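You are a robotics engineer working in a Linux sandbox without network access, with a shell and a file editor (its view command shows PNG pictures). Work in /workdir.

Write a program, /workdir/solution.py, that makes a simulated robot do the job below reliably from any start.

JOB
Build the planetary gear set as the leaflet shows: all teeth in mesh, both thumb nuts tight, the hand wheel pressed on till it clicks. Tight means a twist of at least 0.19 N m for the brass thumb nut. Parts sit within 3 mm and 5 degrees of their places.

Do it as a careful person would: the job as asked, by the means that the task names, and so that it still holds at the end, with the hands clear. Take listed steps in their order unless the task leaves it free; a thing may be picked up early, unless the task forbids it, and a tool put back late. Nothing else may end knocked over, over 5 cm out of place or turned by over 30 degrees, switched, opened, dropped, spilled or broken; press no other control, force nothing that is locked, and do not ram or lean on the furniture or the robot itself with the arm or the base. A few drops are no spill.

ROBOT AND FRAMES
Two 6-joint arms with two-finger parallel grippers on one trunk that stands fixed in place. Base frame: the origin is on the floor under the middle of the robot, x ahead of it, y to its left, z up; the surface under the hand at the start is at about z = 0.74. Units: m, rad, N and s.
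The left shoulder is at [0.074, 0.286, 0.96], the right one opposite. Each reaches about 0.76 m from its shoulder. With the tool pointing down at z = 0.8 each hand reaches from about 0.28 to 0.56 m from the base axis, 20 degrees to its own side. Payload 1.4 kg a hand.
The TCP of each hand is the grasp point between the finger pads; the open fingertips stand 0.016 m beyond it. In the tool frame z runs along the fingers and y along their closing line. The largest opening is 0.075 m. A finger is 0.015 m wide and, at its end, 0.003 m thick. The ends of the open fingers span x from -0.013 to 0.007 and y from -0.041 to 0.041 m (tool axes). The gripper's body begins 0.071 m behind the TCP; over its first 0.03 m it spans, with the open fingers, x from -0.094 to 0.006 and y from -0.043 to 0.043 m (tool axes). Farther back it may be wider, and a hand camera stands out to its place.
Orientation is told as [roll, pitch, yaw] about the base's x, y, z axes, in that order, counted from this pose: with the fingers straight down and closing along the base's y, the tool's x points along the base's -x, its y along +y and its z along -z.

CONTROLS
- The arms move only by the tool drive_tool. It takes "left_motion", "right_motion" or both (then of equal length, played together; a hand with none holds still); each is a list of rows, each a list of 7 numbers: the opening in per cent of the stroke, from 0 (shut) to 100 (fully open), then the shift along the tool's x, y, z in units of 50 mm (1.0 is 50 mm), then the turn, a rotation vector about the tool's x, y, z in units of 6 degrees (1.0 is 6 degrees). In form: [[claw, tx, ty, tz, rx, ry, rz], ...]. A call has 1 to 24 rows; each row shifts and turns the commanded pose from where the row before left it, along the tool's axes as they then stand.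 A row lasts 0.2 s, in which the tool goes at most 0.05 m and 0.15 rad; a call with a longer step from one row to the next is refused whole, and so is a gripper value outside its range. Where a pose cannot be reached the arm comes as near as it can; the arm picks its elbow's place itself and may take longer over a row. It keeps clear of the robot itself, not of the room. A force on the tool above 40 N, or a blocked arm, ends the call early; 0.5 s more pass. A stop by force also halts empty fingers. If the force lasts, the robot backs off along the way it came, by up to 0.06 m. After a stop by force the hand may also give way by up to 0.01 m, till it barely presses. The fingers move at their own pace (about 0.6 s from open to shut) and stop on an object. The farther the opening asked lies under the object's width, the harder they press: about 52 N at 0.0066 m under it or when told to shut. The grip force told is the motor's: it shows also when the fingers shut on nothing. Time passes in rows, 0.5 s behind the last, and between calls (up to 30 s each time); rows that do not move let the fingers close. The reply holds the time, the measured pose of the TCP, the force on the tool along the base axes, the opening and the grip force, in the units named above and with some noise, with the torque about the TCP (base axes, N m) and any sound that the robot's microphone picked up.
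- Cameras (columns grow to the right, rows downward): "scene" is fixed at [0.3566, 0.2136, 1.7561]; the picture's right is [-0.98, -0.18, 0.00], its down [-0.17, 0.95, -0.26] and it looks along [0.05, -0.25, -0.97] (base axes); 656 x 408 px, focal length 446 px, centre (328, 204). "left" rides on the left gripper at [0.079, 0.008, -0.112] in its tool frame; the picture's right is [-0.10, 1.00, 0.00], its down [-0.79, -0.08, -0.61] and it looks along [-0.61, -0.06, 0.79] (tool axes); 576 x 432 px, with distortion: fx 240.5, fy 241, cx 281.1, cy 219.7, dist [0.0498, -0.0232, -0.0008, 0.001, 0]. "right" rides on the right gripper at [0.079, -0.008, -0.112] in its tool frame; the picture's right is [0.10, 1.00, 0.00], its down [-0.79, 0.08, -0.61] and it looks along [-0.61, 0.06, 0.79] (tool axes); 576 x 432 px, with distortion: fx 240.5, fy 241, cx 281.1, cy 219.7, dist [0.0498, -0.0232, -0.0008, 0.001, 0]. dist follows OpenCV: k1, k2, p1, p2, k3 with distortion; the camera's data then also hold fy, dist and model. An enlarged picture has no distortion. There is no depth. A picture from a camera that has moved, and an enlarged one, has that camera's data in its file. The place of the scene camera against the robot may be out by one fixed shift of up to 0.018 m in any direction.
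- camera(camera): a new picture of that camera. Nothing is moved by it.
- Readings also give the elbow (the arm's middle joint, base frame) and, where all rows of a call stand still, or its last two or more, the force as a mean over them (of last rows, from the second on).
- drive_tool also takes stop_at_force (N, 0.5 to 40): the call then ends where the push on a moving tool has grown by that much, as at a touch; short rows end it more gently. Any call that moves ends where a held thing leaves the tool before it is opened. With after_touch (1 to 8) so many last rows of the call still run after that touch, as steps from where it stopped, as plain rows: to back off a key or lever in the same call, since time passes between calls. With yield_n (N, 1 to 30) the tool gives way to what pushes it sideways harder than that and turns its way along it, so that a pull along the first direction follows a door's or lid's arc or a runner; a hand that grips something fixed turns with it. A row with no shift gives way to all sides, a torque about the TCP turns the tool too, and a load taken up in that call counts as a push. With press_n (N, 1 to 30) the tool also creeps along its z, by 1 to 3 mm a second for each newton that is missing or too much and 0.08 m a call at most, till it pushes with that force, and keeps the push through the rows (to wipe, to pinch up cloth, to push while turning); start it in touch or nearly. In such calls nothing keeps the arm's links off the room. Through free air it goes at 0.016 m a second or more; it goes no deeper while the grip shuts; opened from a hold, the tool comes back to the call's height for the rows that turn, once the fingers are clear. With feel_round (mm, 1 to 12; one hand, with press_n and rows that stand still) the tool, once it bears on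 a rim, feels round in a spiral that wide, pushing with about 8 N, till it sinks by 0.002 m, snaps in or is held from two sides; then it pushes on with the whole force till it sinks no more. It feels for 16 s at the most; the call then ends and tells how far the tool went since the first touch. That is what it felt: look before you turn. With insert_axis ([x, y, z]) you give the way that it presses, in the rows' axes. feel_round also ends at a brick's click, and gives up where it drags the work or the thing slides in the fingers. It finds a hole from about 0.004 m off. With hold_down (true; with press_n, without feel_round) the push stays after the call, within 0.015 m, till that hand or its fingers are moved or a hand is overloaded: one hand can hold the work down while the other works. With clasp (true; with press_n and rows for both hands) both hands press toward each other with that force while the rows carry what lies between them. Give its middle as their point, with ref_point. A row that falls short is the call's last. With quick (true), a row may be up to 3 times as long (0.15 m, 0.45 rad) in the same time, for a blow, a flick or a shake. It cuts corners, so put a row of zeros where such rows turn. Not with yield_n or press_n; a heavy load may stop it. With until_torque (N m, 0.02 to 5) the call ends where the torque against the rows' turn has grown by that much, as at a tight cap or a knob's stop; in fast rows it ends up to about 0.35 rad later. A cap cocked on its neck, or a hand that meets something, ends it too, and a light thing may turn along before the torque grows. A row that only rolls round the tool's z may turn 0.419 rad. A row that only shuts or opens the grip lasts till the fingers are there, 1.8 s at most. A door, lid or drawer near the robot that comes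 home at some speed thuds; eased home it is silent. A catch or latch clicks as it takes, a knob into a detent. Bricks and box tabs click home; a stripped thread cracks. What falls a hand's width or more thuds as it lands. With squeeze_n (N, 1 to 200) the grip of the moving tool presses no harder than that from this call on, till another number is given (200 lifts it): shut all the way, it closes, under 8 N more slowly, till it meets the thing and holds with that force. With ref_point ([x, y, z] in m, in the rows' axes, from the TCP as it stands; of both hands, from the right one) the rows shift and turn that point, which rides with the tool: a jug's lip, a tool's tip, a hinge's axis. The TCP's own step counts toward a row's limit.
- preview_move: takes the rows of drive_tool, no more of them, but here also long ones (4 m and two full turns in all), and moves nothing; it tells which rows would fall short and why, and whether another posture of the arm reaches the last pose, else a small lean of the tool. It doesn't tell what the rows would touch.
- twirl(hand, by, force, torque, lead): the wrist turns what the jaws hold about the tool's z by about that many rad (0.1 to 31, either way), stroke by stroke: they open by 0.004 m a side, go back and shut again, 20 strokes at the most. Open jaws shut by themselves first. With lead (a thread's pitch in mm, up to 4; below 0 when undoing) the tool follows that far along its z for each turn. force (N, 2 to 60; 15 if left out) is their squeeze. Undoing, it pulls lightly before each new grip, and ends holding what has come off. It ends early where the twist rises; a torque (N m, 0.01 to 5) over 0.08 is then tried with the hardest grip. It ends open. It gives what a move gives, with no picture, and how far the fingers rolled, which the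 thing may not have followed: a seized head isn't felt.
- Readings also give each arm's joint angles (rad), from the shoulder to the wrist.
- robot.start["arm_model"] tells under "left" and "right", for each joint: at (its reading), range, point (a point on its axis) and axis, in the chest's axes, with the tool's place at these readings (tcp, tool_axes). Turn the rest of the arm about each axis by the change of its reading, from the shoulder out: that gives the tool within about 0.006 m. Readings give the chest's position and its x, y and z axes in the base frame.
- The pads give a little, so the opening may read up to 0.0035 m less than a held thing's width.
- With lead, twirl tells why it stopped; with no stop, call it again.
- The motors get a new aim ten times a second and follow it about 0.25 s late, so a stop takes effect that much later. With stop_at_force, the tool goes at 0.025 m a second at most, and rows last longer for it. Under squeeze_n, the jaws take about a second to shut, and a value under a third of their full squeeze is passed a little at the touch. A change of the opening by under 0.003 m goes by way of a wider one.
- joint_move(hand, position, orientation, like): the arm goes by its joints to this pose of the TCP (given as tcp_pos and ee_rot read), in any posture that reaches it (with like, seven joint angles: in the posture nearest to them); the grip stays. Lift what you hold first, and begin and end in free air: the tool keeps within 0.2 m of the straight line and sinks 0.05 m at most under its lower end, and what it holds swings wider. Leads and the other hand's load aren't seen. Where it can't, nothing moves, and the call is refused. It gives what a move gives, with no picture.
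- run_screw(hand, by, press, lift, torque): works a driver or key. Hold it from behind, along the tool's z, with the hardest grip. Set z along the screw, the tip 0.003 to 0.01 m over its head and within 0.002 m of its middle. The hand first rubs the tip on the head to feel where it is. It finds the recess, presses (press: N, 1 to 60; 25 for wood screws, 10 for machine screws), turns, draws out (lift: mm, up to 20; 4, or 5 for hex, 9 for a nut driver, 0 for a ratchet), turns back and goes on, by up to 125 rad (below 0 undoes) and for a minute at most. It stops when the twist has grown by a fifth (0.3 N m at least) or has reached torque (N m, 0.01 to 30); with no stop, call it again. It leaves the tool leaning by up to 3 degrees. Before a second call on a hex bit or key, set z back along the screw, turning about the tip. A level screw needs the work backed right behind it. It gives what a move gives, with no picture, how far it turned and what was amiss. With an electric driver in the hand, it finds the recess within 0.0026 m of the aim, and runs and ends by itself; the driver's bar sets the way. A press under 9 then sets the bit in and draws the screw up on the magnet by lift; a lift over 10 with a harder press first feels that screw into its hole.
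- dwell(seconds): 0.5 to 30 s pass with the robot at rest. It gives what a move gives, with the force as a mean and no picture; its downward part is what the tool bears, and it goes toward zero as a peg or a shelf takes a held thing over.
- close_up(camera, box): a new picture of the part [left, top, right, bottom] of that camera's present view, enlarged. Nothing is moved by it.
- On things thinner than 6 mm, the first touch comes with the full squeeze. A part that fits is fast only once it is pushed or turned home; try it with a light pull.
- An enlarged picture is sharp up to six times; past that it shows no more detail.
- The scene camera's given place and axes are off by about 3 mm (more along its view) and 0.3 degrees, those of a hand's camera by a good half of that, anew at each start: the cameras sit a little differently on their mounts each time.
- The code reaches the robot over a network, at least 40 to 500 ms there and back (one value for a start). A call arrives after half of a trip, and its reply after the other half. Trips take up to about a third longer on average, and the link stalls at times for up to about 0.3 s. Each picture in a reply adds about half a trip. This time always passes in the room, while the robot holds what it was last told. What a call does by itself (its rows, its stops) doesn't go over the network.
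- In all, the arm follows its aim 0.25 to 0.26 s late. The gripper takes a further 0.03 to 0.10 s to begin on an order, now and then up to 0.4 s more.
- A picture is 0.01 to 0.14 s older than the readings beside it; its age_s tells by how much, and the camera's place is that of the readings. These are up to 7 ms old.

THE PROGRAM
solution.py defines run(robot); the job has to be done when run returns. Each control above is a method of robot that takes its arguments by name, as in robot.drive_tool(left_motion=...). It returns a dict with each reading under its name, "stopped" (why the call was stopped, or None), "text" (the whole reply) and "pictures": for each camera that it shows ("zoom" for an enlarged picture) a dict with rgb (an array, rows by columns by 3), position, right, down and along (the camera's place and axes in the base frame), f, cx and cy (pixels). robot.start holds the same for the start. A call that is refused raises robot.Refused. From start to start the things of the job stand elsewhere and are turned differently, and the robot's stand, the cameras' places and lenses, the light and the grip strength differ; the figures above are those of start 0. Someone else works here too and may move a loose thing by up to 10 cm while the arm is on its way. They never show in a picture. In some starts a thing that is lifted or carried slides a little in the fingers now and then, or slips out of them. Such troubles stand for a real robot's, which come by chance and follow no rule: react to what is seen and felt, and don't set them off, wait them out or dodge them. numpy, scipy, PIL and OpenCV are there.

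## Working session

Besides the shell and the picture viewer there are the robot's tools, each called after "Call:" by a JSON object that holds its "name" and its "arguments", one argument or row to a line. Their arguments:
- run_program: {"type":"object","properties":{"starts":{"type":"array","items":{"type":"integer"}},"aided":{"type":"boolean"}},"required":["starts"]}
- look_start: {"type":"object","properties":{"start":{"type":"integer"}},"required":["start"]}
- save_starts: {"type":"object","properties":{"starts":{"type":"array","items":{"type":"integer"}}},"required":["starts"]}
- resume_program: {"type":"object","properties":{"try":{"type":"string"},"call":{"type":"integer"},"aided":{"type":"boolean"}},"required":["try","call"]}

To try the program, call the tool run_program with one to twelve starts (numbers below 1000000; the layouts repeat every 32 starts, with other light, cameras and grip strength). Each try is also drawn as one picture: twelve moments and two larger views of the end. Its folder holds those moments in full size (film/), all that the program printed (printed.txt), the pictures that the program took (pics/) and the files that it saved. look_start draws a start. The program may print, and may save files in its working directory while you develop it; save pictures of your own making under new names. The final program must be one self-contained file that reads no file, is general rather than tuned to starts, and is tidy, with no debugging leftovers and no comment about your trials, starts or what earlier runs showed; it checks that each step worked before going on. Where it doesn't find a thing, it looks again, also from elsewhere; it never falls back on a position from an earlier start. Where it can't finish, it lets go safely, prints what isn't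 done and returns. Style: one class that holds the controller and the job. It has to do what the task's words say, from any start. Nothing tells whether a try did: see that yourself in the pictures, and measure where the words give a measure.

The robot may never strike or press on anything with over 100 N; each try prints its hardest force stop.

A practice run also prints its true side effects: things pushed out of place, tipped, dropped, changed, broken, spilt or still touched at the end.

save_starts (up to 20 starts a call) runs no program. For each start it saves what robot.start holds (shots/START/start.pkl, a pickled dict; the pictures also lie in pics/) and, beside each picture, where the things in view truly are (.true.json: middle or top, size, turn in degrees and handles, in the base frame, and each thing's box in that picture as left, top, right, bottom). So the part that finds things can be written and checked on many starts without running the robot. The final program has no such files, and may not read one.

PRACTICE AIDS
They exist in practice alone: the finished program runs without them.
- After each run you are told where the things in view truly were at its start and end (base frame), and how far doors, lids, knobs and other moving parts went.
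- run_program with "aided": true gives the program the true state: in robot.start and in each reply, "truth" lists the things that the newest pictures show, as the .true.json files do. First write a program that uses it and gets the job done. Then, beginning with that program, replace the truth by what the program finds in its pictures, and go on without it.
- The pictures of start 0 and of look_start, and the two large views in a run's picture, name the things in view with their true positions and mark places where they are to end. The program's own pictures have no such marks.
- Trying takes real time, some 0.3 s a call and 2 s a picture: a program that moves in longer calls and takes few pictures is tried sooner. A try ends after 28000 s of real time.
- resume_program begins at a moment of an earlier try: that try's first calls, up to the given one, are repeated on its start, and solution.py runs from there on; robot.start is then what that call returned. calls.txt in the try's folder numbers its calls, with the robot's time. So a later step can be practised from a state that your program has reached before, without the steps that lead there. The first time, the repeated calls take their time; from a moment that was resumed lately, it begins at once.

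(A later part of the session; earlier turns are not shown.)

```bash
cd /workdir; cut -c1-420 runs/003_start0/printed.txt; ls runs/003_start0/pics
```

```text
/workdir/runs/003_start0 True 2
left away 0.93 1.8 [0.343, -0.1937, 0.9581] [0.001, 0.007, -0.002] [-0.3, 0.5, -0.5] 0.0748 None [] [0.312, 0.283, 0.0, 1.59, 1.276, 1.567, 0.314]
clock: 1.8
left_tcp_pos: [0.2702, 0.3404, 0.9573]
left_ee_rot: [0.009, -0.003, -0.002]
left_contact_force: [-0.4, -0.4, 0.2]
left_moment: [0.04, 0.0, 0.03]
left_gripper_width: 0.0749
left_gripper_force: 0.0
left_joint angles: [-0.152, -0.056, 0.0, 1.969, 1.223, 1.58, -0.154]
left_elbow: [0.0661, 0.3025, 1.2245]
right_tcp_pos: [0.343, -0.1937, 0.9581]
right_ee_rot: [0.001, 0.007, -0.002]
right_contact_force: [-0.3, 0.5, -0.5]
right_moment: [-0.01, -0.04, -0.04]
right_gripper_width: 0.0748
right_gripper_force: 0.0
right_joint angles: [0.312, 0.283, 0.0, 1.59, 1.276, 1.567, 0.314]
right_elbow: [0.1485, -0.2708, 1.2151]
left joints allow a turn about the tool's z of: [1.92, -2.269]
chest position: [-0.0, 0.0001, 0.9599]
chest axes: [[1.0, 0.0, 0.0], [0.0, 1.0, 0.0], [0.0, 0.0, 1.0]]
['stopped', 'text', 'clock', 'left_tcp_pos', 'left_ee_rot', 'left_contact_force', 'left_moment', 'left_gripper_width', 'left_gripper_force', 'left_joint angles', 'left_elbow', 'right_tcp_pos', 'right_ee_rot', 'right_contact_force', 'right_moment', 'right_gripper_width', 'right_gripper_force', 'right_joint angles', 'right_elbow', "left joints allow a turn about the tool's z of", 'chest position', 'chest axes', 'pictur
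move 0.73 3.1 [0.4623, -0.0944, 0.8791] [0.002, 0.01, -0.002] [-2.4, -0.8, -0.3] 0.0748 None [] [0.429, 1.0, 0.0, 0.747, 1.405, 1.566, 0.433]
clock: 3.1
left_tcp_pos: [0.2702, 0.3405, 0.9574]
left_ee_rot: [0.009, -0.003, -0.002]
left_contact_force: [-0.5, -0.5, 0.2]
left_moment: [0.01, -0.02, -0.01]
left_gripper_width: 0.0749
left_gripper_force: 0.2
left_joint angles: [-0.152, -0.056, 0.0, 1.969, 1.223, 1.58, -0.154]
left_elbow: [0.0661, 0.3025, 1.2245]
right_tcp_pos: [0.4623, -0.0944, 0.8791]
right_ee_rot: [0.002, 0.01, -0.002]
right_contact_force: [-2.4, -0.8, -0.3]
right_moment: [0.01, -0.02, 0.01]
right_gripper_width: 0.0748
right_gripper_force: 0.1
right_joint angles: [0.429, 1.0, 0.0, 0.747, 1.405, 1.566, 0.433]
right_elbow: [0.2818, -0.1993, 1.1012]
right joints allow a turn about the tool's z of: [1.571, -2.618]
chest position: [-0.0, 0.0001, 0.9599]
chest axes: [[1.0, 0.0, 0.0], [0.0, 1.0, 0.0], [0.0, 0.0, 1.0]]
dwell 0.76 4.7 [0.4644, -0.0935, 0.8806] [0.005, 0.002, -0.002] [1.1, 0.0, 0.5] 0.0748 None [] [0.429, 0.998, 0.0, 0.74, 1.401, 1.566, 0.433]
clock: 4.7
left_tcp_pos: [0.2703, 0.3405, 0.9574]
left_ee_rot: [0.009, -0.003, -0.002]
left_contact_force: [-0.4, -0.9, 0.2]
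left_mean force: [-0.59, -0.27, -0.03]
left_moment: [0.02, 0.02, 0.0]
left_gripper_width: 0.0749
left_gripper_force: 0.0
left_joint angles: [-0.152, -0.056, 0.0, 1.969, 1.223, 1.58, -0.154]
left_elbow: [0.0661, 0.3025, 1.2245]
right_tcp_pos: [0.4644, -0.0935, 0.8806]
right_ee_rot: [0.005, 0.002, -0.002]
right_contact_force: [1.1, 0.0, 0.5]
right_mean force: [1.35, 0.5, 0.71]
right_moment: [0.03, 0.03, 0.0]
right_gripper_width: 0.0748
right_gripper_force: 0.1
right_joint angles: [0.429, 0.998, 0.0, 0.74, 1.401, 1.566, 0.433]
right_elbow: [0.2818, -0.1993, 1.1012]
chest position: [-0.0, 0.0001, 0.9599]
chest axes: [[1.0, 0.0, 0.0], [0.0, 1.0, 0.0], [0.0, 0.0, 1.0]]
cam 1.02 None None None None None None ['right'] None
taken
{'position': array([ 0.3851, -0.1021,  0.9936]), 'right': array([-0.0958,  0.9954,  0.005 ]), 'down': array([0.7891, 0.0727, 0.61  ]), 'along': array([ 0.6068,  0.0624, -0.7924]), 'f': 240.5, 'cx': 281.1, 'cy': 219.7, 'fy': 241.0, 'dist': array([ 0.0498, -0.0232, -0.0008,  0.001 ,  0.    ]), 'model': 'radial', 'age_s': 0.041, 'rgb': (432, 576, 3)}
zoom 0.67 None None None None None None ['zoom'] None
3.02 times; it has an f, cx and cy of its own
{'position': array([ 0.3851, -0.1021,  0.9936]), 'right': array([-0.0958,  0.9954,  0.005 ]), 'down': array([0.7891, 0.0727, 0.61  ]), 'along': array([ 0.6068,  0.0624, -0.7924]), 'f': 727.0, 'cx': 288.5, 'cy': 448.1, 'age_s': 0.021, 'rgb': (435, 576, 3)}
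zoom 0.69 None None None None None None ['zoom'] None
{'position': array([ 0.3851, -0.1021,  0.9936]), 'right': array([-0.0958,  0.9954,  0.005 ]), 'down': array([0.7891, 0.0728, 0.61  ]), 'along': array([ 0.6068,  0.0624, -0.7924]), 'f': 1448.2, 'cx': 288.6, 'cy': 656.4, 'age_s': 0.035, 'rgb': (435, 576, 3)}
zero 0.57 5.7 [0.4644, -0.0935, 0.8806] [0.005, 0.002, -0.002] [1.2, 0.3, 0.1] 0.0748 None [] [0.429, 0.998, 0.0, 0.74, 1.401, 1.566, 0.433]
zero 0.81 6.5 [0.4644, -0.0935, 0.8805] [0.005, 0.002, -0.002] [1.3, 0.2, 0.8] 0.0748 None [] [0.429, 0.998, 0.0, 0.74, 1.401, 1.566, 0.433]
x+1mm 0.55 7.2 [0.462, -0.0938, 0.8768] [0.002, 0.011, -0.002] [4.0, 1.3, -0.7] 0.0748 None [] [0.431, 0.995, 0.0, 0.764, 1.391, 1.566, 0.433]
x+1mm 0.4 8.0 [0.4606, -0.0947, 0.8753] [0.0, 0.014, -0.001] [0.0, -0.5, 0.3] 0.0748 None [] [0.431, 0.991, 0.0, 0.78, 1.384, 1.566, 0.433]
x+1mm 0.41 8.7 [0.4593, -0.0946, 0.875] [0.0, 0.014, -0.003] [0.5, 0.3, -0.4] 0.0748 None [] [0.431, 0.981, 0.0, 0.799, 1.374, 1.566, 0.435]
x+1mm 0.41 9.5 [0.459, -0.0947, 0.8746] [0.0, 0.012, -0.003] [1.7, 0.7, 0.2] 0.0748 None [] [0.431, 0.977, 0.0, 0.808, 1.368, 1.566, 0.435]
x+1mm 0.41 10.2 [0.4576, -0.0951, 0.8751] [0.0, 0.012, -0.003] [0.7, 0.2, -1.0] 0.0748 None [] [0.433, 0.969, 0.0, 0.822, 1.363, 1.566, 0.435]
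x+1mm 0.4 11.0 [0.4576, -0.0951, 0.8749] [0.0, 0.014, -0.004] [0.7, 0.2, -0.5] 0.0748 None [] [0.433, 0.969, 0.0, 0.822, 1.363, 1.566, 0.435]
x+1mm 0.92 11.8 [0.4561, -0.0944, 0.8752] [0.0, 0.014, -0.004] [1.1, 0.1, 0.2] 0.0748 None [] [0.435, 0.96, 0.0, 0.836, 1.358, 1.566, 0.438]
x+1mm 0.41 12.5 [0.4551, -0.0955, 0.8754] [0.0, 0.014, -0.004] [4.0, 1.9, 0.6] 0.0748 None [] [0.435, 0.951, 0.0, 0.853, 1.349, 1.566, 0.436]
x-1mm 0.57 13.3 [0.4551, -0.0957, 0.8753] [-0.002, 0.016, -0.004] [-2.3, -1.0, -0.1] 0.0748 None [] [0.433, 0.955, 0.0, 0.848, 1.353, 1.566, 0.436]
x-1mm 0.58 14.0 [0.4567, -0.0944, 0.8773] [0.002, 0.009, -0.004] [-0.4, 0.3, 1.1] 0.0748 None [] [0.435, 0.955, 0.0, 0.836, 1.356, 1.566, 0.436]
x-1mm 0.57 14.8 [0.4575, -0.0942, 0.8779] [0.004, 0.007, -0.004] [-2.4, -1.8, 0.3] 0.0748 None [] [0.435, 0.958, 0.0, 0.827, 1.361, 1.566, 0.436]
x-1mm 0.57 15.5 [0.4588, -0.0941, 0.8784] [0.004, 0.005, -0.004] [-0.9, -0.1, -0.3] 0.0748 None [] [0.433, 0.965, 0.0, 0.813, 1.367, 1.566, 0.436]
x-1mm 0.43 16.3 [0.4603, -0.0941, 0.8788] [0.004, 0.005, -0.005] [-3.8, -2.1, -0.1] 0.0748 None [] [0.433, 0.974, 0.0, 0.796, 1.375, 1.566, 0.436]
x-1mm 1.16 17.1 [0.4606, -0.0945, 0.8782] [0.004, 0.005, -0.005] [-3.3, 0.1, -1.3] 0.0748 None [] [0.431, 0.976, 0.0, 0.796, 1.375, 1.566, 0.436]
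x-1mm 0.44 17.9 [0.4616, -0.0935, 0.8791] [0.004, 0.003, -0.005] [-1.0, -0.7, -0.4] 0.0748 None [] [0.431, 0.983, 0.0, 0.778, 1.382, 1.566, 0.436]
x-1mm 0.4 18.6 [0.463, -0.093, 0.8784] [0.004, 0.005, -0.005] [-0.2, 0.0, -0.4] 0.0748 None [] [0.431, 0.993, 0.0, 0.761, 1.391, 1.566, 0.436]
y+1mm 0.4 19.4 [0.463, -0.0925, 0.8787] [0.004, 0.005, -0.004] [-1.0, -1.0, -1.1] 0.0748 None [] [0.433, 0.997, 0.0, 0.754, 1.395, 1.566, 0.436]
y+1mm 0.42 20.2 [0.463, -0.0919, 0.8784] [0.004, 0.005, -0.004] [-1.3, -0.3, 0.4] 0.0748 None [] [0.435, 1.0, 0.0, 0.749, 1.396, 1.566, 0.436]
y+1mm 0.45 21.0 [0.4632, -0.0914, 0.8788] [0.004, 0.005, -0.004] [-0.5, -0.1, 0.9] 0.0748 None [] [0.435, 1.004, 0.0, 0.742, 1.401, 1.566, 0.438]
y+1mm 0.51 22.0 [0.4633, -0.0909, 0.8774] [0.003, 0.007, -0.004] [3.2, 0.7, -0.6] 0.0748 None [] [0.435, 1.005, 0.0, 0.744, 1.398, 1.566, 0.438]
y+1mm 0.96 22.8 [0.4627, -0.09, 0.8781] [0.003, 0.007, -0.004] [-0.8, 0.1, 0.3] 0.0748 None [] [0.438, 1.007, 0.0, 0.735, 1.403, 1.566, 0.44]
y+1mm 0.4 23.5 [0.4626, -0.0889, 0.8779] [0.003, 0.007, -0.002] [-0.8, -0.9, -1.0] 0.0748 None [] [0.44, 1.009, 0.0, 0.733, 1.405, 1.566, 0.442]
y-1mm 0.42 24.2 [0.4627, -0.0892, 0.878] [0.003, 0.007, -0.004] [-0.7, 0.0, 0.9] 0.0748 None [] [0.438, 1.009, 0.0, 0.733, 1.403, 1.566, 0.442]
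y-1mm 0.43 25.0 [0.4628, -0.0893, 0.8779] [0.003, 0.007, -0.004] [0.8, -0.5, -0.4] 0.0748 None [] [0.438, 1.009, 0.0, 0.733, 1.403, 1.566, 0.442]
y-1mm 0.43 25.8 [0.4632, -0.0909, 0.8778] [0.003, 0.007, -0.005] [3.2, 1.6, 1.4] 0.0748 None [] [0.435, 1.005, 0.0, 0.74, 1.4, 1.566, 0.44]
y-1mm 0.43 26.5 [0.4625, -0.0905, 0.877] [0.002, 0.009, -0.004] [0.5, 0.2, 0.4] 0.0748 None [] [0.436, 1.005, 0.0, 0.744, 1.4, 1.566, 0.44]
y-1mm 0.43 27.3 [0.4618, -0.0917, 0.8753] [0.0, 0.012, -0.004] [1.0, 0.5, 0.9] 0.0748 None [] [0.435, 1.005, 0.0, 0.754, 1.395, 1.566, 0.438]
y-1mm 1.13 28.0 [0.4621, -0.0926, 0.8752] [0.0, 0.012, -0.004] [0.4, 0.1, -0.6] 0.0748 None [] [0.433, 1.005, 0.0, 0.754, 1.395, 1.566, 0.436]
{'stopped': None, 'text': 'right hand would fall short: row 1 (row 1: joint 4 at its end (1 is at the shoulder); short by 0.281 m and 0.0 rad; no clear posture reaches the last pose from here)', 'right hand would fall short': 'row 1 (row 1: joint 4 at its end (1 is at the shoulder); short by 0.281 m and 0.0 rad; no clear posture reaches the last pose from here)', 'pictures': {}}
000_left.json
000_left.png
000_right.json
000_right.png
000_scene.json
000_scene.png
004_right.json
004_right.png
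005_zoom.json
005_zoom.png
006_zoom.json
006_zoom.png
```

View /workdir/runs/003_start0/pics/004_right.png

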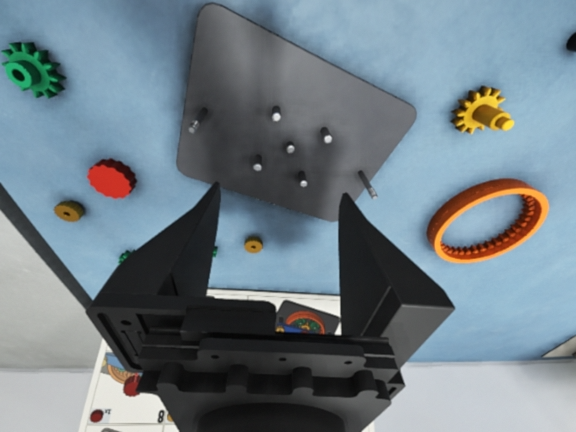

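View /workdir/runs/003_start0/pics/005_zoom.png

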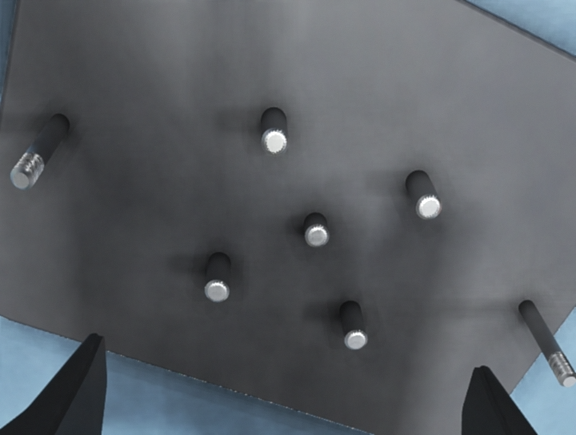

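View /workdir/runs/003_start0/pics/006_zoom.png

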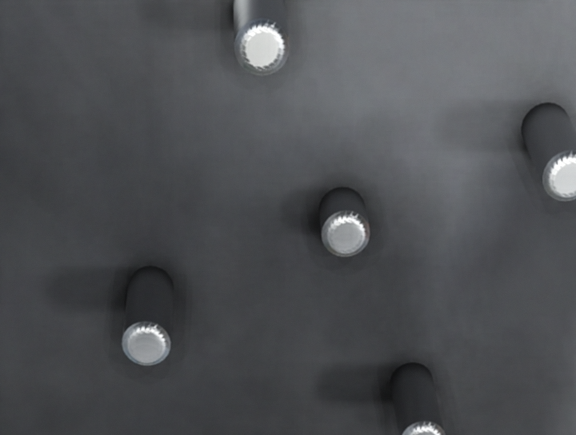

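```bash
mkdir -p /workdir/dev; cd /workdir; cat > dev/lib.py <<'EOF'
import numpy as np, pickle, time, os, cv2
from scipy.spatial.transform import Rotation as Rot
R0=np.diag([-1.,1,-1])
def rv(v): return Rot.from_rotvec(v).as_matrix()
def lg(R): return Rot.from_matrix(R).as_rotvec()
def pose(p,R):
    T=np.eye(4); T[:3,:3]=R; T[:3,3]=p; return T
def tool(p,yaw=0,pitch=0,roll=0):
    return pose(p, Rot.from_euler('xyz',[roll,pitch,yaw]).as_matrix()@R0)
class Dev:
    def __init__(s,robot):
        s.r=robot; s.st=dict(robot.start); s.log=[]; s.grip={h:100*min(1,s.st[h+'_gripper_width']/0.0748) for h in('left','right')}
        s.cmd={h:s.read(h) for h in('left','right')}
        s.n=0
    def read(s,h):
        a=s.st[h+'_ee_rot']; return tool(s.st[h+'_tcp_pos'],a[2],a[1],a[0])
    def upd(s,r):
        s.n+=1
        s.st.update({k:v for k,v in r.items() if k!='pictures'}); return r
    def call(s,name,**kw):
        return s.upd(getattr(s.r,name)(**kw))
    def show(s,h,tag=''):
        st=s.st
        print(s.n,tag,st['clock'],st[h+'_tcp_pos'],st[h+'_ee_rot'],'F',st[h+'_contact_force'],'M',st[h+'_moment'],'w',st[h+'_gripper_width'],st[h+'_gripper_force'],st['stopped'])
    def rows(s,h,T,step=0.04,astep=0.12,grip=None):
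        A=s.cmd[h]; g=s.grip[h] if grip is None else grip
        w=lg(A[:3,:3].T@T[:3,:3]); d=T[:3,3]-A[:3,3]
        n=max(1,int(np.ceil(max(np.linalg.norm(d)/step,np.linalg.norm(w)/astep))))
        out=[]
        for i in range(n):
            R=A[:3,:3]@rv(w*i/n)
            out.append([float(g),*map(float,R.T@d/n/0.05),*map(float,w/n/np.radians(6))])
        return out
    def go(s,h,T,step=0.04,astep=0.12,grip=None,rest=0,**kw):
        rows=s.rows(h,T,step,astep,grip)
        if grip is not None: s.grip[h]=grip
        rows+= [[float(s.grip[h]),0,0,0,0,0,0]]*rest
        for i in range(0,len(rows),24):
            r=s.call('drive_tool',**{h+'_motion':rows[i:i+24]},**kw)
            if r['stopped']:
                s.cmd[h]=s.read(h); return r
        s.cmd[h]=T.copy(); return r
    def shot(s,cam,box=None,tag=''):
        r=s.r.camera(camera=cam) if box is None else s.r.close_up(camera=cam,box=[int(round(b)) for b in box])
        s.n+=1
        p=r['pictures'][cam if box is None else 'zoom']
        s.log.append(dict(n=s.n,tag=tag,cam=cam,box=box,pic=p,st=dict((k,v) for k,v in s.st.items() if k not in('pictures',)),truth=r.get('truth')))
        return p
    def save(s,name='log.pkl'): pickle.dump(s.log,open(name,'wb'))
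def camR(p): return np.array([p['right'],p['down'],p['along']]).T
def proj(p,X):
    Xc=(np.atleast_2d(X)-p['position'])@camR(p)
    K=np.array([[p['f'],0,p['cx']],[0,p.get('fy',p['f']),p['cy']],[0,0,1]])
    return cv2.projectPoints(Xc,np.zeros(3),np.zeros(3),K,np.array(p.get('dist',np.zeros(5)),float))[0][:,0]
def blob(p,kind,near,rad=70):
    hsv=cv2.cvtColor(p['rgb'],cv2.COLOR_RGB2HSV); H,S,V=[hsv[...,i].astype(int) for i in range(3)]
    m={'green':(H>55)&(H<88)&(S>120),'red':((H<6)|(H>172))&(S>130),'yellow':(H>14)&(H<35)&(S>110),'orange':(H>4)&(H<18)&(S>130),'blue':(H>104)&(H<125)&(S>150),'black':V<45}[kind]
    m&=(V>25)|(kind=='black')
    n,l,stt,c=cv2.connectedComponentsWithStats(m.astype(np.uint8))
    best=None
    for i in range(1,n):
        if stt[i,4]<60 or (kind=='black' and stt[i,4]>3000): continue
        d=np.linalg.norm(c[i]-near)
        if d<rad and(best is None or d<best[0]): best=(d,stt[i,:2]+stt[i,2:4]/2)
    return near if best is None else best[1]
def boxat(c,z):
    w,h=576/z,432/z
    x=np.clip(c[0]-w/2,0,576-w); y=np.clip(c[1]-h/2,0,432-h)
    return [x,y,x+w,y+h]
EOF
cat > solution.py <<'EOF'
import sys; sys.path.insert(0,'/workdir/dev')
from lib import *
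def run(robot):
    d=Dev(robot)
    d.go('left',tool([0.3,0.3,0.95]))
    def look(h,X,kind,z,yaws=(0,),back=0.0,hgt=0.05,pitch=0):
        for yaw in yaws:
            X=np.array(X)
            d.go(h,tool([*d.cmd[h][:2,3],0.88],yaw))
            off=Rot.from_euler('z',yaw).apply([-back,0,hgt])
            d.go(h,tool(X+off+[0,0,0.05],yaw,pitch))
            d.go(h,tool(X+off,yaw,pitch),rest=3); d.show(h,kind)
            p=d.shot(h,tag=kind)
            c=blob(p,kind,proj(p,X)[0])
            d.shot(h,boxat(c,z),tag=kind)
    look('right',[0.426,-0.295,0.752],'green',5,(0,1.0),0.01,0.05)
    look('right',[0.527,-0.269,0.748],'red',5,(0,),0.02,0.05)
    look('right',[0.573,-0.335,0.747],'yellow',6,(0,),0.06,0.05)
    look('right',[0.32,-0.161,0.744],'blue',1.5,(0,),0.0,0.07)
    d.go('right',tool([0.3,-0.3,0.95]))
    look('left',[0.441,0.101,0.764],'yellow',4,(0,-1.0,-2.0),0.01,0.06)
    look('left',[0.382,0.163,0.754],'black',6,(0,),0.0,0.05)
    look('left',[0.582,0.19,0.751],'orange',2,(0,),0.07,0.06)
    for b in ([200,100,344,208],[200,200,344,308]): d.shot('left',b)
    d.go('left',tool([0.3,0.3,0.95]))
    for b in ([90,0,200,70],[110,50,220,120],[80,110,190,180],[100,160,210,230],[60,60,170,130]): d.shot('scene',b)
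    d.save()
EOF
```

```text
(no output)
```

Call:
{"name": "run_program", "arguments": {
  "starts": [0],
  "aided": true
}}

```text
start 0: the program ran to its end; ended at 54 s after 60 calls; force stops 0; side effects: none; picture: runs/004_start0/film.png
truly, at the start (base frame, m): gear plate middle [0.478, -0.077, 0.77], turned 70.0 degrees; sun gear middle [0.441, 0.101, 0.764], turned 158.0 degrees; planet gear middle [0.426, -0.295, 0.752], turned -76.0 degrees; planet gear middle [0.641, -0.191, 0.752], turned -30.0 degrees; planet gear middle [0.346, -0.325, 0.752], turned -142.0 degrees; planet gear middle [0.668, -0.292, 0.752], turned -38.0 degrees; ring gear middle [0.582, 0.19, 0.751], turned 152.0 degrees; spacer sleeve middle [0.445, 0.32, 0.754], turned 40.0 degrees; spacer sleeve middle [0.382, 0.163, 0.754], turned 104.0 degrees; gear bridge middle [0.32, -0.161, 0.744], turned -83.0 degrees; brass thumb nut middle [0.573, -0.335, 0.747], turned -37.0 degrees; brass thumb nut middle [0.627, -0.117, 0.747], turned -166.0 degrees; hand wheel middle [0.527, -0.269, 0.748], turned -8.0 degrees
truly, at the end (base frame, m): gear plate middle [0.478, -0.077, 0.77], turned 70.0 degrees; sun gear middle [0.441, 0.101, 0.764], turned 158.0 degrees; planet gear middle [0.426, -0.295, 0.752], turned -76.0 degrees; planet gear middle [0.641, -0.191, 0.752], turned -30.0 degrees; planet gear middle [0.346, -0.325, 0.752], turned -142.0 degrees; planet gear middle [0.668, -0.292, 0.752], turned -38.0 degrees; ring gear middle [0.582, 0.19, 0.751], turned 152.0 degrees; spacer sleeve middle [0.445, 0.32, 0.754], turned 40.0 degrees; spacer sleeve middle [0.382, 0.163, 0.754], turned 104.0 degrees; gear bridge middle [0.32, -0.161, 0.744],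 turned -83.0 degrees; brass thumb nut middle [0.573, -0.335, 0.747], turned -37.0 degrees; brass thumb nut middle [0.627, -0.117, 0.747], turned -166.0 degrees; hand wheel middle [0.527, -0.269, 0.748], turned -8.0 degrees
4 green 5.8 [0.4169, -0.2939, 0.803] [-0.002, -0.003, 0.0] F [0.3, -0.1, 0.0] M [0.01, -0.03, 0.04] w 0.0748 0.0 None
9 green 10.7 [0.421, -0.3017, 0.8039] [0.0, 0.002, 1.0] F [-0.5, 0.4, 0.9] M [0.0, 0.02, 0.02] w 0.0748 0.0 None
14 red 15.9 [0.5079, -0.2699, 0.8018] [0.0, -0.007, 0.002] F [0.1, 0.8, 0.5] M [-0.02, 0.0, 0.01] w 0.0748 0.0 None
19 yellow 19.8 [0.5132, -0.335, 0.7993] [-0.004, -0.005, -0.002] F [-0.2, 0.6, 0.1] M [-0.02, -0.02, -0.03] w 0.0748 0.0 None
24 blue 24.6 [0.3198, -0.159, 0.8152] [0.005, 0.0, 0.0] F [0.4, 0.1, -0.3] M [0.0, 0.05, -0.01] w 0.0748 0.0 None
30 yellow 30.6 [0.431, 0.1019, 0.826] [-0.002, -0.004, -0.002] F [-0.1, -0.1, 0.6] M [0.01, 0.0, 0.03] w 0.0749 0.0 None
35 yellow 35.9 [0.4349, 0.1075, 0.8264] [0.002, -0.004, -1.0] F [-0.9, 0.3, -0.3] M [-0.01, 0.0, 0.03] w 0.0749 0.1 None
40 yellow 40.7 [0.4455, 0.1091, 0.8263] [0.005, 0.002, -2.0] F [-0.8, 0.7, 0.3] M [-0.01, -0.01, -0.01] w 0.0749 0.0 None
45 black 47.6 [0.3829, 0.1616, 0.8059] [-0.002, -0.005, 0.0] F [-0.3, 0.6, 0.2] M [0.0, 0.01, 0.02] w 0.0749 0.0 None
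50 orange 51.6 [0.5134, 0.1896, 0.8117] [0.0, -0.005, 0.002] F [-0.1, -0.2, 0.9] M [0.02, 0.02, 0.02] w 0.0749 0.0 None
```

```bash
cd /workdir; cat > dev/mont.py <<'EOF'
import sys, cv2, numpy as np, glob
def mont(ims,out,cols=3,scale=1.0,labels=None):
    h=max(i.shape[0] for i in ims); w=max(i.shape[1] for i in ims)
    rows=(len(ims)+cols-1)//cols
    M=np.zeros((rows*h,cols*w,3),np.uint8)
    for k,i in enumerate(ims):
        i=i.copy()
        if labels: cv2.putText(i,str(labels[k]),(5,22),0,0.7,(0,255,255),2)
        M[k//cols*h:k//cols*h+i.shape[0],k%cols*w:k%cols*w+i.shape[1]]=i
    if scale!=1: M=cv2.resize(M,None,fx=scale,fy=scale,interpolation=cv2.INTER_AREA)
    cv2.imwrite(out,M)
if __name__=='__main__':
    run=glob.glob(f'/workdir/runs/{int(sys.argv[1]):03d}_*')[0]
    cols=int(sys.argv[2]); scale=float(sys.argv[3])
    fs=[sorted(glob.glob(f'{run}/pics/{int(a):03d}_*.png'))[0] for a in sys.argv[4:]]
    mont([cv2.imread(f) for f in fs],'/workdir/pics/m.png',cols,scale,[f.split('/')[-1][:-4] for f in fs])
EOF
ls runs/004_start0/pics/*.png | xargs -n1 basename | tr '\n' ' '; python3 dev/mont.py 4 3 1 6 11 16 21 26 32 37 42 47; cp pics/m.png pics/m0.png; python3 dev/mont.py 4 3 1 5 51 52 53 54 58 57 59 60
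```

```text
000_left.png 000_right.png 000_scene.png 006_right.png 007_zoom.png 011_right.png 012_zoom.png 017_right.png 018_zoom.png 023_right.png 024_zoom.png 029_right.png 030_zoom.png 036_left.png 037_zoom.png 042_left.png 043_zoom.png 047_left.png 048_zoom.png 053_left.png 054_zoom.png 059_left.png 060_zoom.png 061_zoom.png 062_zoom.png 064_zoom.png 065_zoom.png 066_zoom.png 067_zoom.png 068_zoom.png Traceback (most recent call last):
  File "/workdir/dev/mont.py", line 15, in <module>
    fs=[sorted(glob.glob(f'{run}/pics/{int(a):03d}_*.png'))[0] for a in sys.argv[4:]]
        ~~~~~~~~~~~~~~~~~~~~~~~~~~~~~~~~~~~~~~~~~~~~~~~~~~~^^^
IndexError: list index out of range
cp: cannot stat 'pics/m.png': No such file or directory
Traceback (most recent call last):
  File "/workdir/dev/mont.py", line 15, in <module>
    fs=[sorted(glob.glob(f'{run}/pics/{int(a):03d}_*.png'))[0] for a in sys.argv[4:]]
        ~~~~~~~~~~~~~~~~~~~~~~~~~~~~~~~~~~~~~~~~~~~~~~~~~~~^^^
IndexError: list index out of range
```

View /workdir/pics/m0.png

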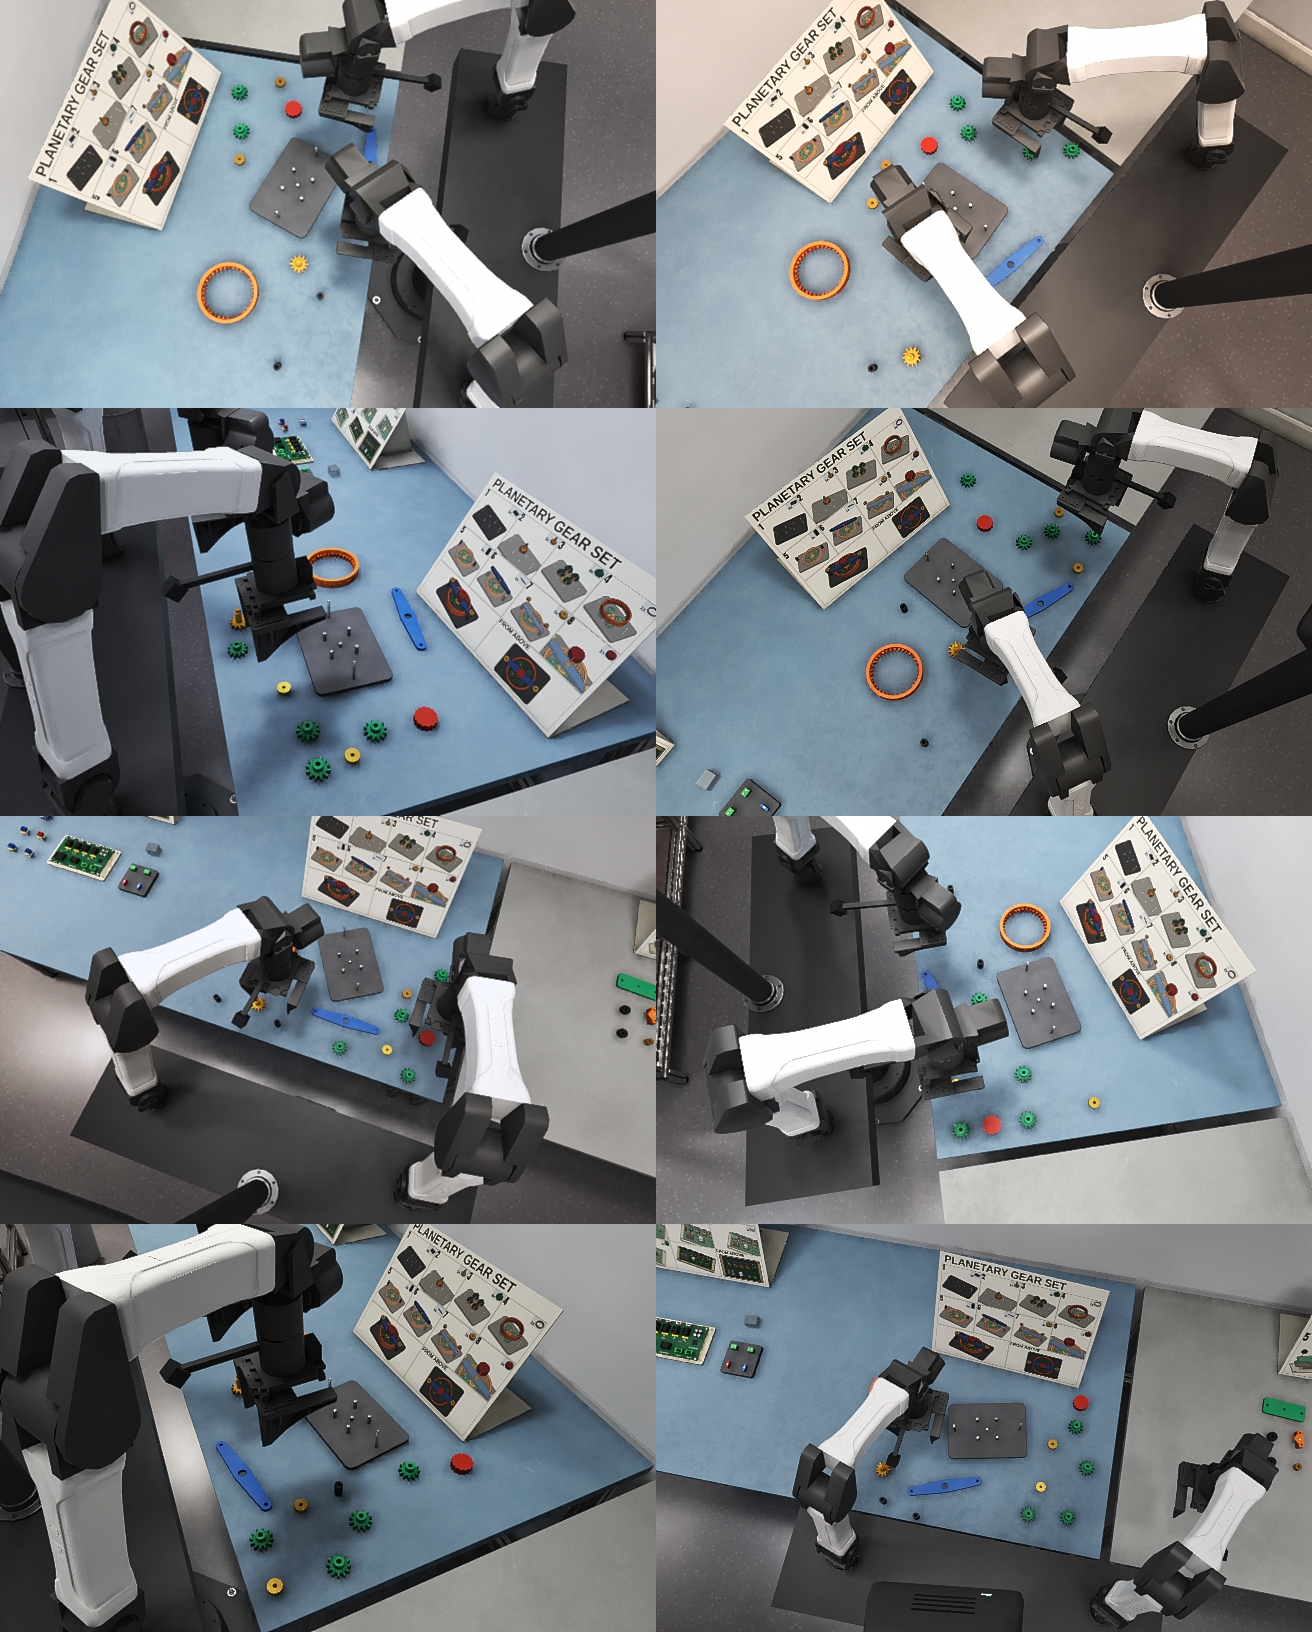

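View /workdir/pics/m.png

```text
The path /workdir/pics/m.png does not exist. Please provide a valid path.
```

```bash
cd /workdir; python3 dev/mont.py 4 3 0.9 7 12 18 24 30 37 43 48 54; cp pics/m.png pics/m0.png; python3 dev/mont.py 4 3 0.9 6 60 61 62 65 67
```

```text
(no output)
```

View /workdir/pics/m0.png

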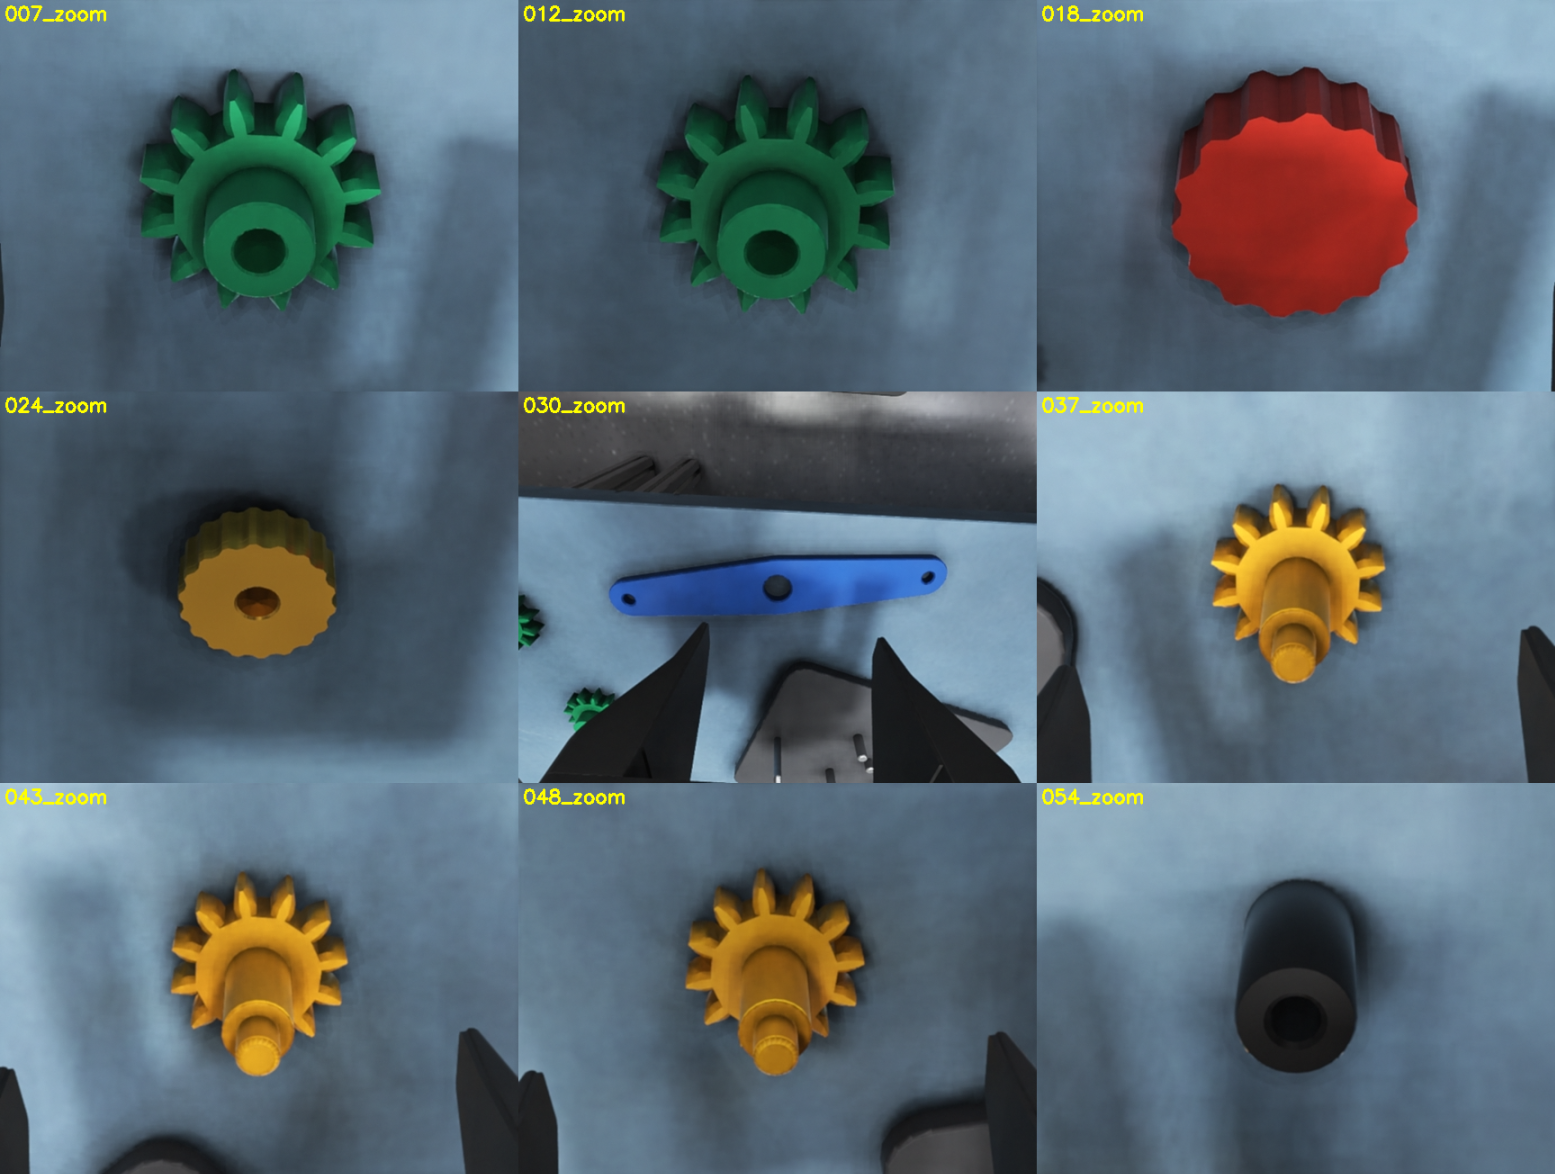

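View /workdir/pics/m.png

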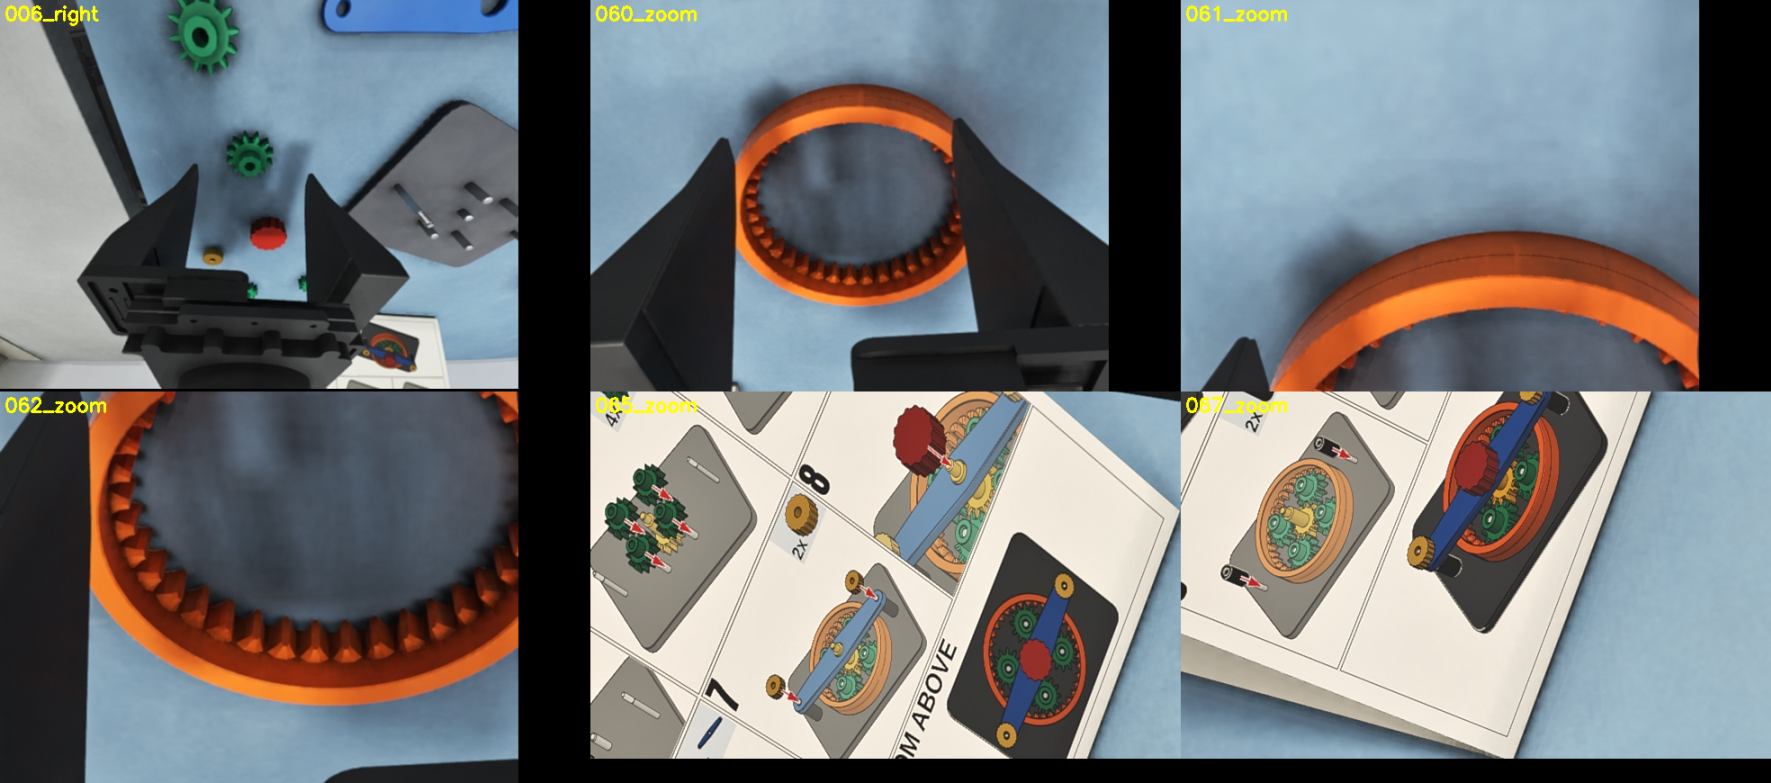

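```bash
cd /workdir; cat >> dev/lib.py <<'EOF'
class Arm:
    IDX=[0,1,3,4,5,6]
    def __init__(s,m,chest=(0,0,0.96)):
        I=s.IDX
        s.at=np.array(m['at'])[I]; s.rng=np.array(m['range'])[I]; s.pt=np.array(m['point'])[I]+chest; s.ax=np.array(m['axis'])[I]
        s.ax/=np.linalg.norm(s.ax,axis=1)[:,None]
        U,_,Vt=np.linalg.svd(np.array(m['tool_axes']).T)
        s.T0=pose(np.array(m['tcp'])+chest,U@Vt)
    def fk(s,q,full=False):
        T=np.eye(4); ax=[];pt=[]
        for i in range(6):
            ax.append(T[:3,:3]@s.ax[i]); pt.append(T[:3,:3]@s.pt[i]+T[:3,3])
            R=cv2.Rodrigues(s.ax[i]*(q[i]-s.at[i]))[0]
            T=T@pose(s.pt[i]-R@s.pt[i],R)
        T=T@s.T0
        return (T,np.array(ax),np.array(pt)) if full else T
    def ik(s,T,q=None):
        q=(s.at if q is None else q).copy()
        for it in range(60):
            A,ax,pt=s.fk(q,True)
            e=np.r_[T[:3,3]-A[:3,3],0.3*lg(T[:3,:3]@A[:3,:3].T)]
            if np.linalg.norm(e)<1e-6: break
            J=np.vstack([np.cross(ax,A[:3,3]-pt).T,0.3*ax.T])
            dq=J.T@np.linalg.solve(J@J.T+1e-5*np.eye(6),e)
            q=q+dq*min(1,0.4/np.abs(dq).max())
            lo=s.rng[:,0].copy(); lo[2]=0.4
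            q=np.clip(q,lo+0.03,s.rng[:,1]-0.03)
        return q,np.linalg.norm(e)
EOF
cat > solution.py <<'EOF'
import sys; sys.path.insert(0,'/workdir/dev')
from lib import *
def run(robot):
    d=Dev(robot); rng=np.random.default_rng(0)
    pl=[t for t in robot.start['truth'] if t['name']=='gear plate'][0]
    C=np.array([*pl['centre'][:2],0.746]); Rp=Rot.from_euler('z',pl['yaw'],degrees=True).as_matrix()
    pts=np.array([[x,y,0] for x in(-.104,.104) for y in(-.076,.076)])@Rp.T+C
    for h,o,sg in(('right','left',-1),('left','right',1)):
        d.go(o,tool([0.25,-sg*0.42,0.97]))
        arm=Arm(robot.start['arm_model'][h]); k=0; q=arm.at
        while k<26:
            yaw=-sg*0.5+rng.uniform(-1.6,1.6); pit=rng.uniform(-0.3,0.5); rol=rng.uniform(-0.3,0.3)
            P=C+[rng.uniform(-0.25,0.08),sg*rng.uniform(-0.08,0.25),rng.uniform(0.10,0.2)]
            T=tool(P,yaw,pit,rol)
            q2,e=arm.ik(T)
            if e>1e-4 or np.abs(q2-q).max()>1.6: continue
            cam=T@[0.079,0,-0.112,1]
            if cam[2]<0.89: continue
            Rc=T[:3,:3]@np.array([[0,1,0],[-0.79,0,-0.61],[-0.61,0,0.79]]).T
            Xc=(pts-cam[:3])@Rc
            if Xc[:,2].min()<0.1: continue
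            uv=Xc[:,:2]/Xc[:,2:]*240.5+[281,220]
            if uv[:,1].max()>225 or uv.mean(0)[1]>170 or uv.min()<15 or uv[:,0].max()>560: continue
            q=q2; k+=1
            d.go(h,T,rest=4)
            lo=np.clip(uv.min(0)-28,0,None); hi=np.minimum(uv.max(0)+28,[576,432])
            d.shot(h,[*lo,*hi],tag='plate')
    # look at the right hand's fingers from the left camera
    d.go('left',tool([0.25,0.3,0.95],-0.5))
    d.go('right',tool([0.36,-0.12,0.92],0),grip=30)
    d.go('left',tool([0.36,0.12,0.88],-1.57,0.9*0-0.0))
    d.go('left',pose([0.36,0.07,0.90],Rot.from_euler('z',-1.57).as_matrix()@Rot.from_euler('y',-1.0).as_matrix()@R0),rest=2)
    d.shot('left'); d.shot('left',[150,20,410,230])
    d.go('right',tool([0.36,-0.12,0.92],-1.4),rest=2)
    d.shot('left'); d.shot('left',[150,20,410,230])
    for g in (100,30,0):
        d.go('right',d.cmd['right'],grip=g,rest=4); d.shot('right',[200,160,360,280])
    d.save()
EOF
```

```text
(no output)
```

Call:
{"name": "run_program", "arguments": {
  "starts": [0],
  "aided": true
}}

```text
start 0: the program ran to its end; ended at 198 s after 121 calls; force stops 0; side effects: none; picture: runs/005_start0/film.png
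truly, at the start (base frame, m): gear plate middle [0.478, -0.077, 0.77], turned 70.0 degrees; sun gear middle [0.441, 0.101, 0.764], turned 158.0 degrees; planet gear middle [0.426, -0.295, 0.752], turned -76.0 degrees; planet gear middle [0.641, -0.191, 0.752], turned -30.0 degrees; planet gear middle [0.346, -0.325, 0.752], turned -142.0 degrees; planet gear middle [0.668, -0.292, 0.752], turned -38.0 degrees; ring gear middle [0.582, 0.19, 0.751], turned 152.0 degrees; spacer sleeve middle [0.445, 0.32, 0.754], turned 40.0 degrees; spacer sleeve middle [0.382, 0.163, 0.754], turned 104.0 degrees; gear bridge middle [0.32, -0.161, 0.744], turned -83.0 degrees; brass thumb nut middle [0.573, -0.335, 0.747], turned -37.0 degrees; brass thumb nut middle [0.627, -0.117, 0.747], turned -166.0 degrees; hand wheel middle [0.527, -0.269, 0.748], turned -8.0 degrees
truly, at the end (base frame, m): gear plate middle [0.478, -0.077, 0.77], turned 70.0 degrees; sun gear middle [0.441, 0.101, 0.764], turned 158.0 degrees; planet gear middle [0.426, -0.295, 0.752], turned -76.0 degrees; planet gear middle [0.641, -0.191, 0.752], turned -30.0 degrees; planet gear middle [0.346, -0.325, 0.752], turned -142.0 degrees; planet gear middle [0.668, -0.292, 0.752], turned -38.0 degrees; ring gear middle [0.582, 0.19, 0.751], turned 152.0 degrees; spacer sleeve middle [0.445, 0.32, 0.754], turned 40.0 degrees; gear bridge middle [0.32, -0.161, 0.744], turned -83.0 degrees; brass thumb nut middle [0.573, -0.335, 0.747], turned -37.0 degrees; brass thumb nut middle [0.627, -0.117, 0.747], turned -166.0 degrees; hand wheel middle [0.527, -0.269, 0.748], turned -8.0 degrees
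```

```bash
cd /workdir; cat > /tmp/v.py <<'EOF'
import sys; sys.path.insert(0,'/workdir/dev')
from lib import *; from mont import mont
L=pickle.load(open('runs/005_start0/log.pkl','rb'))
print(len(L))
B=lambda e:cv2.cvtColor(e['pic']['rgb'],cv2.COLOR_RGB2BGR)
mont([B(e) for e in L[-7:] if e is not L[-7] and e is not L[-5]]+[B(L[0])],'pics/m.png',3,0.9)
EOF
python3 /tmp/v.py
```

```text
59
```

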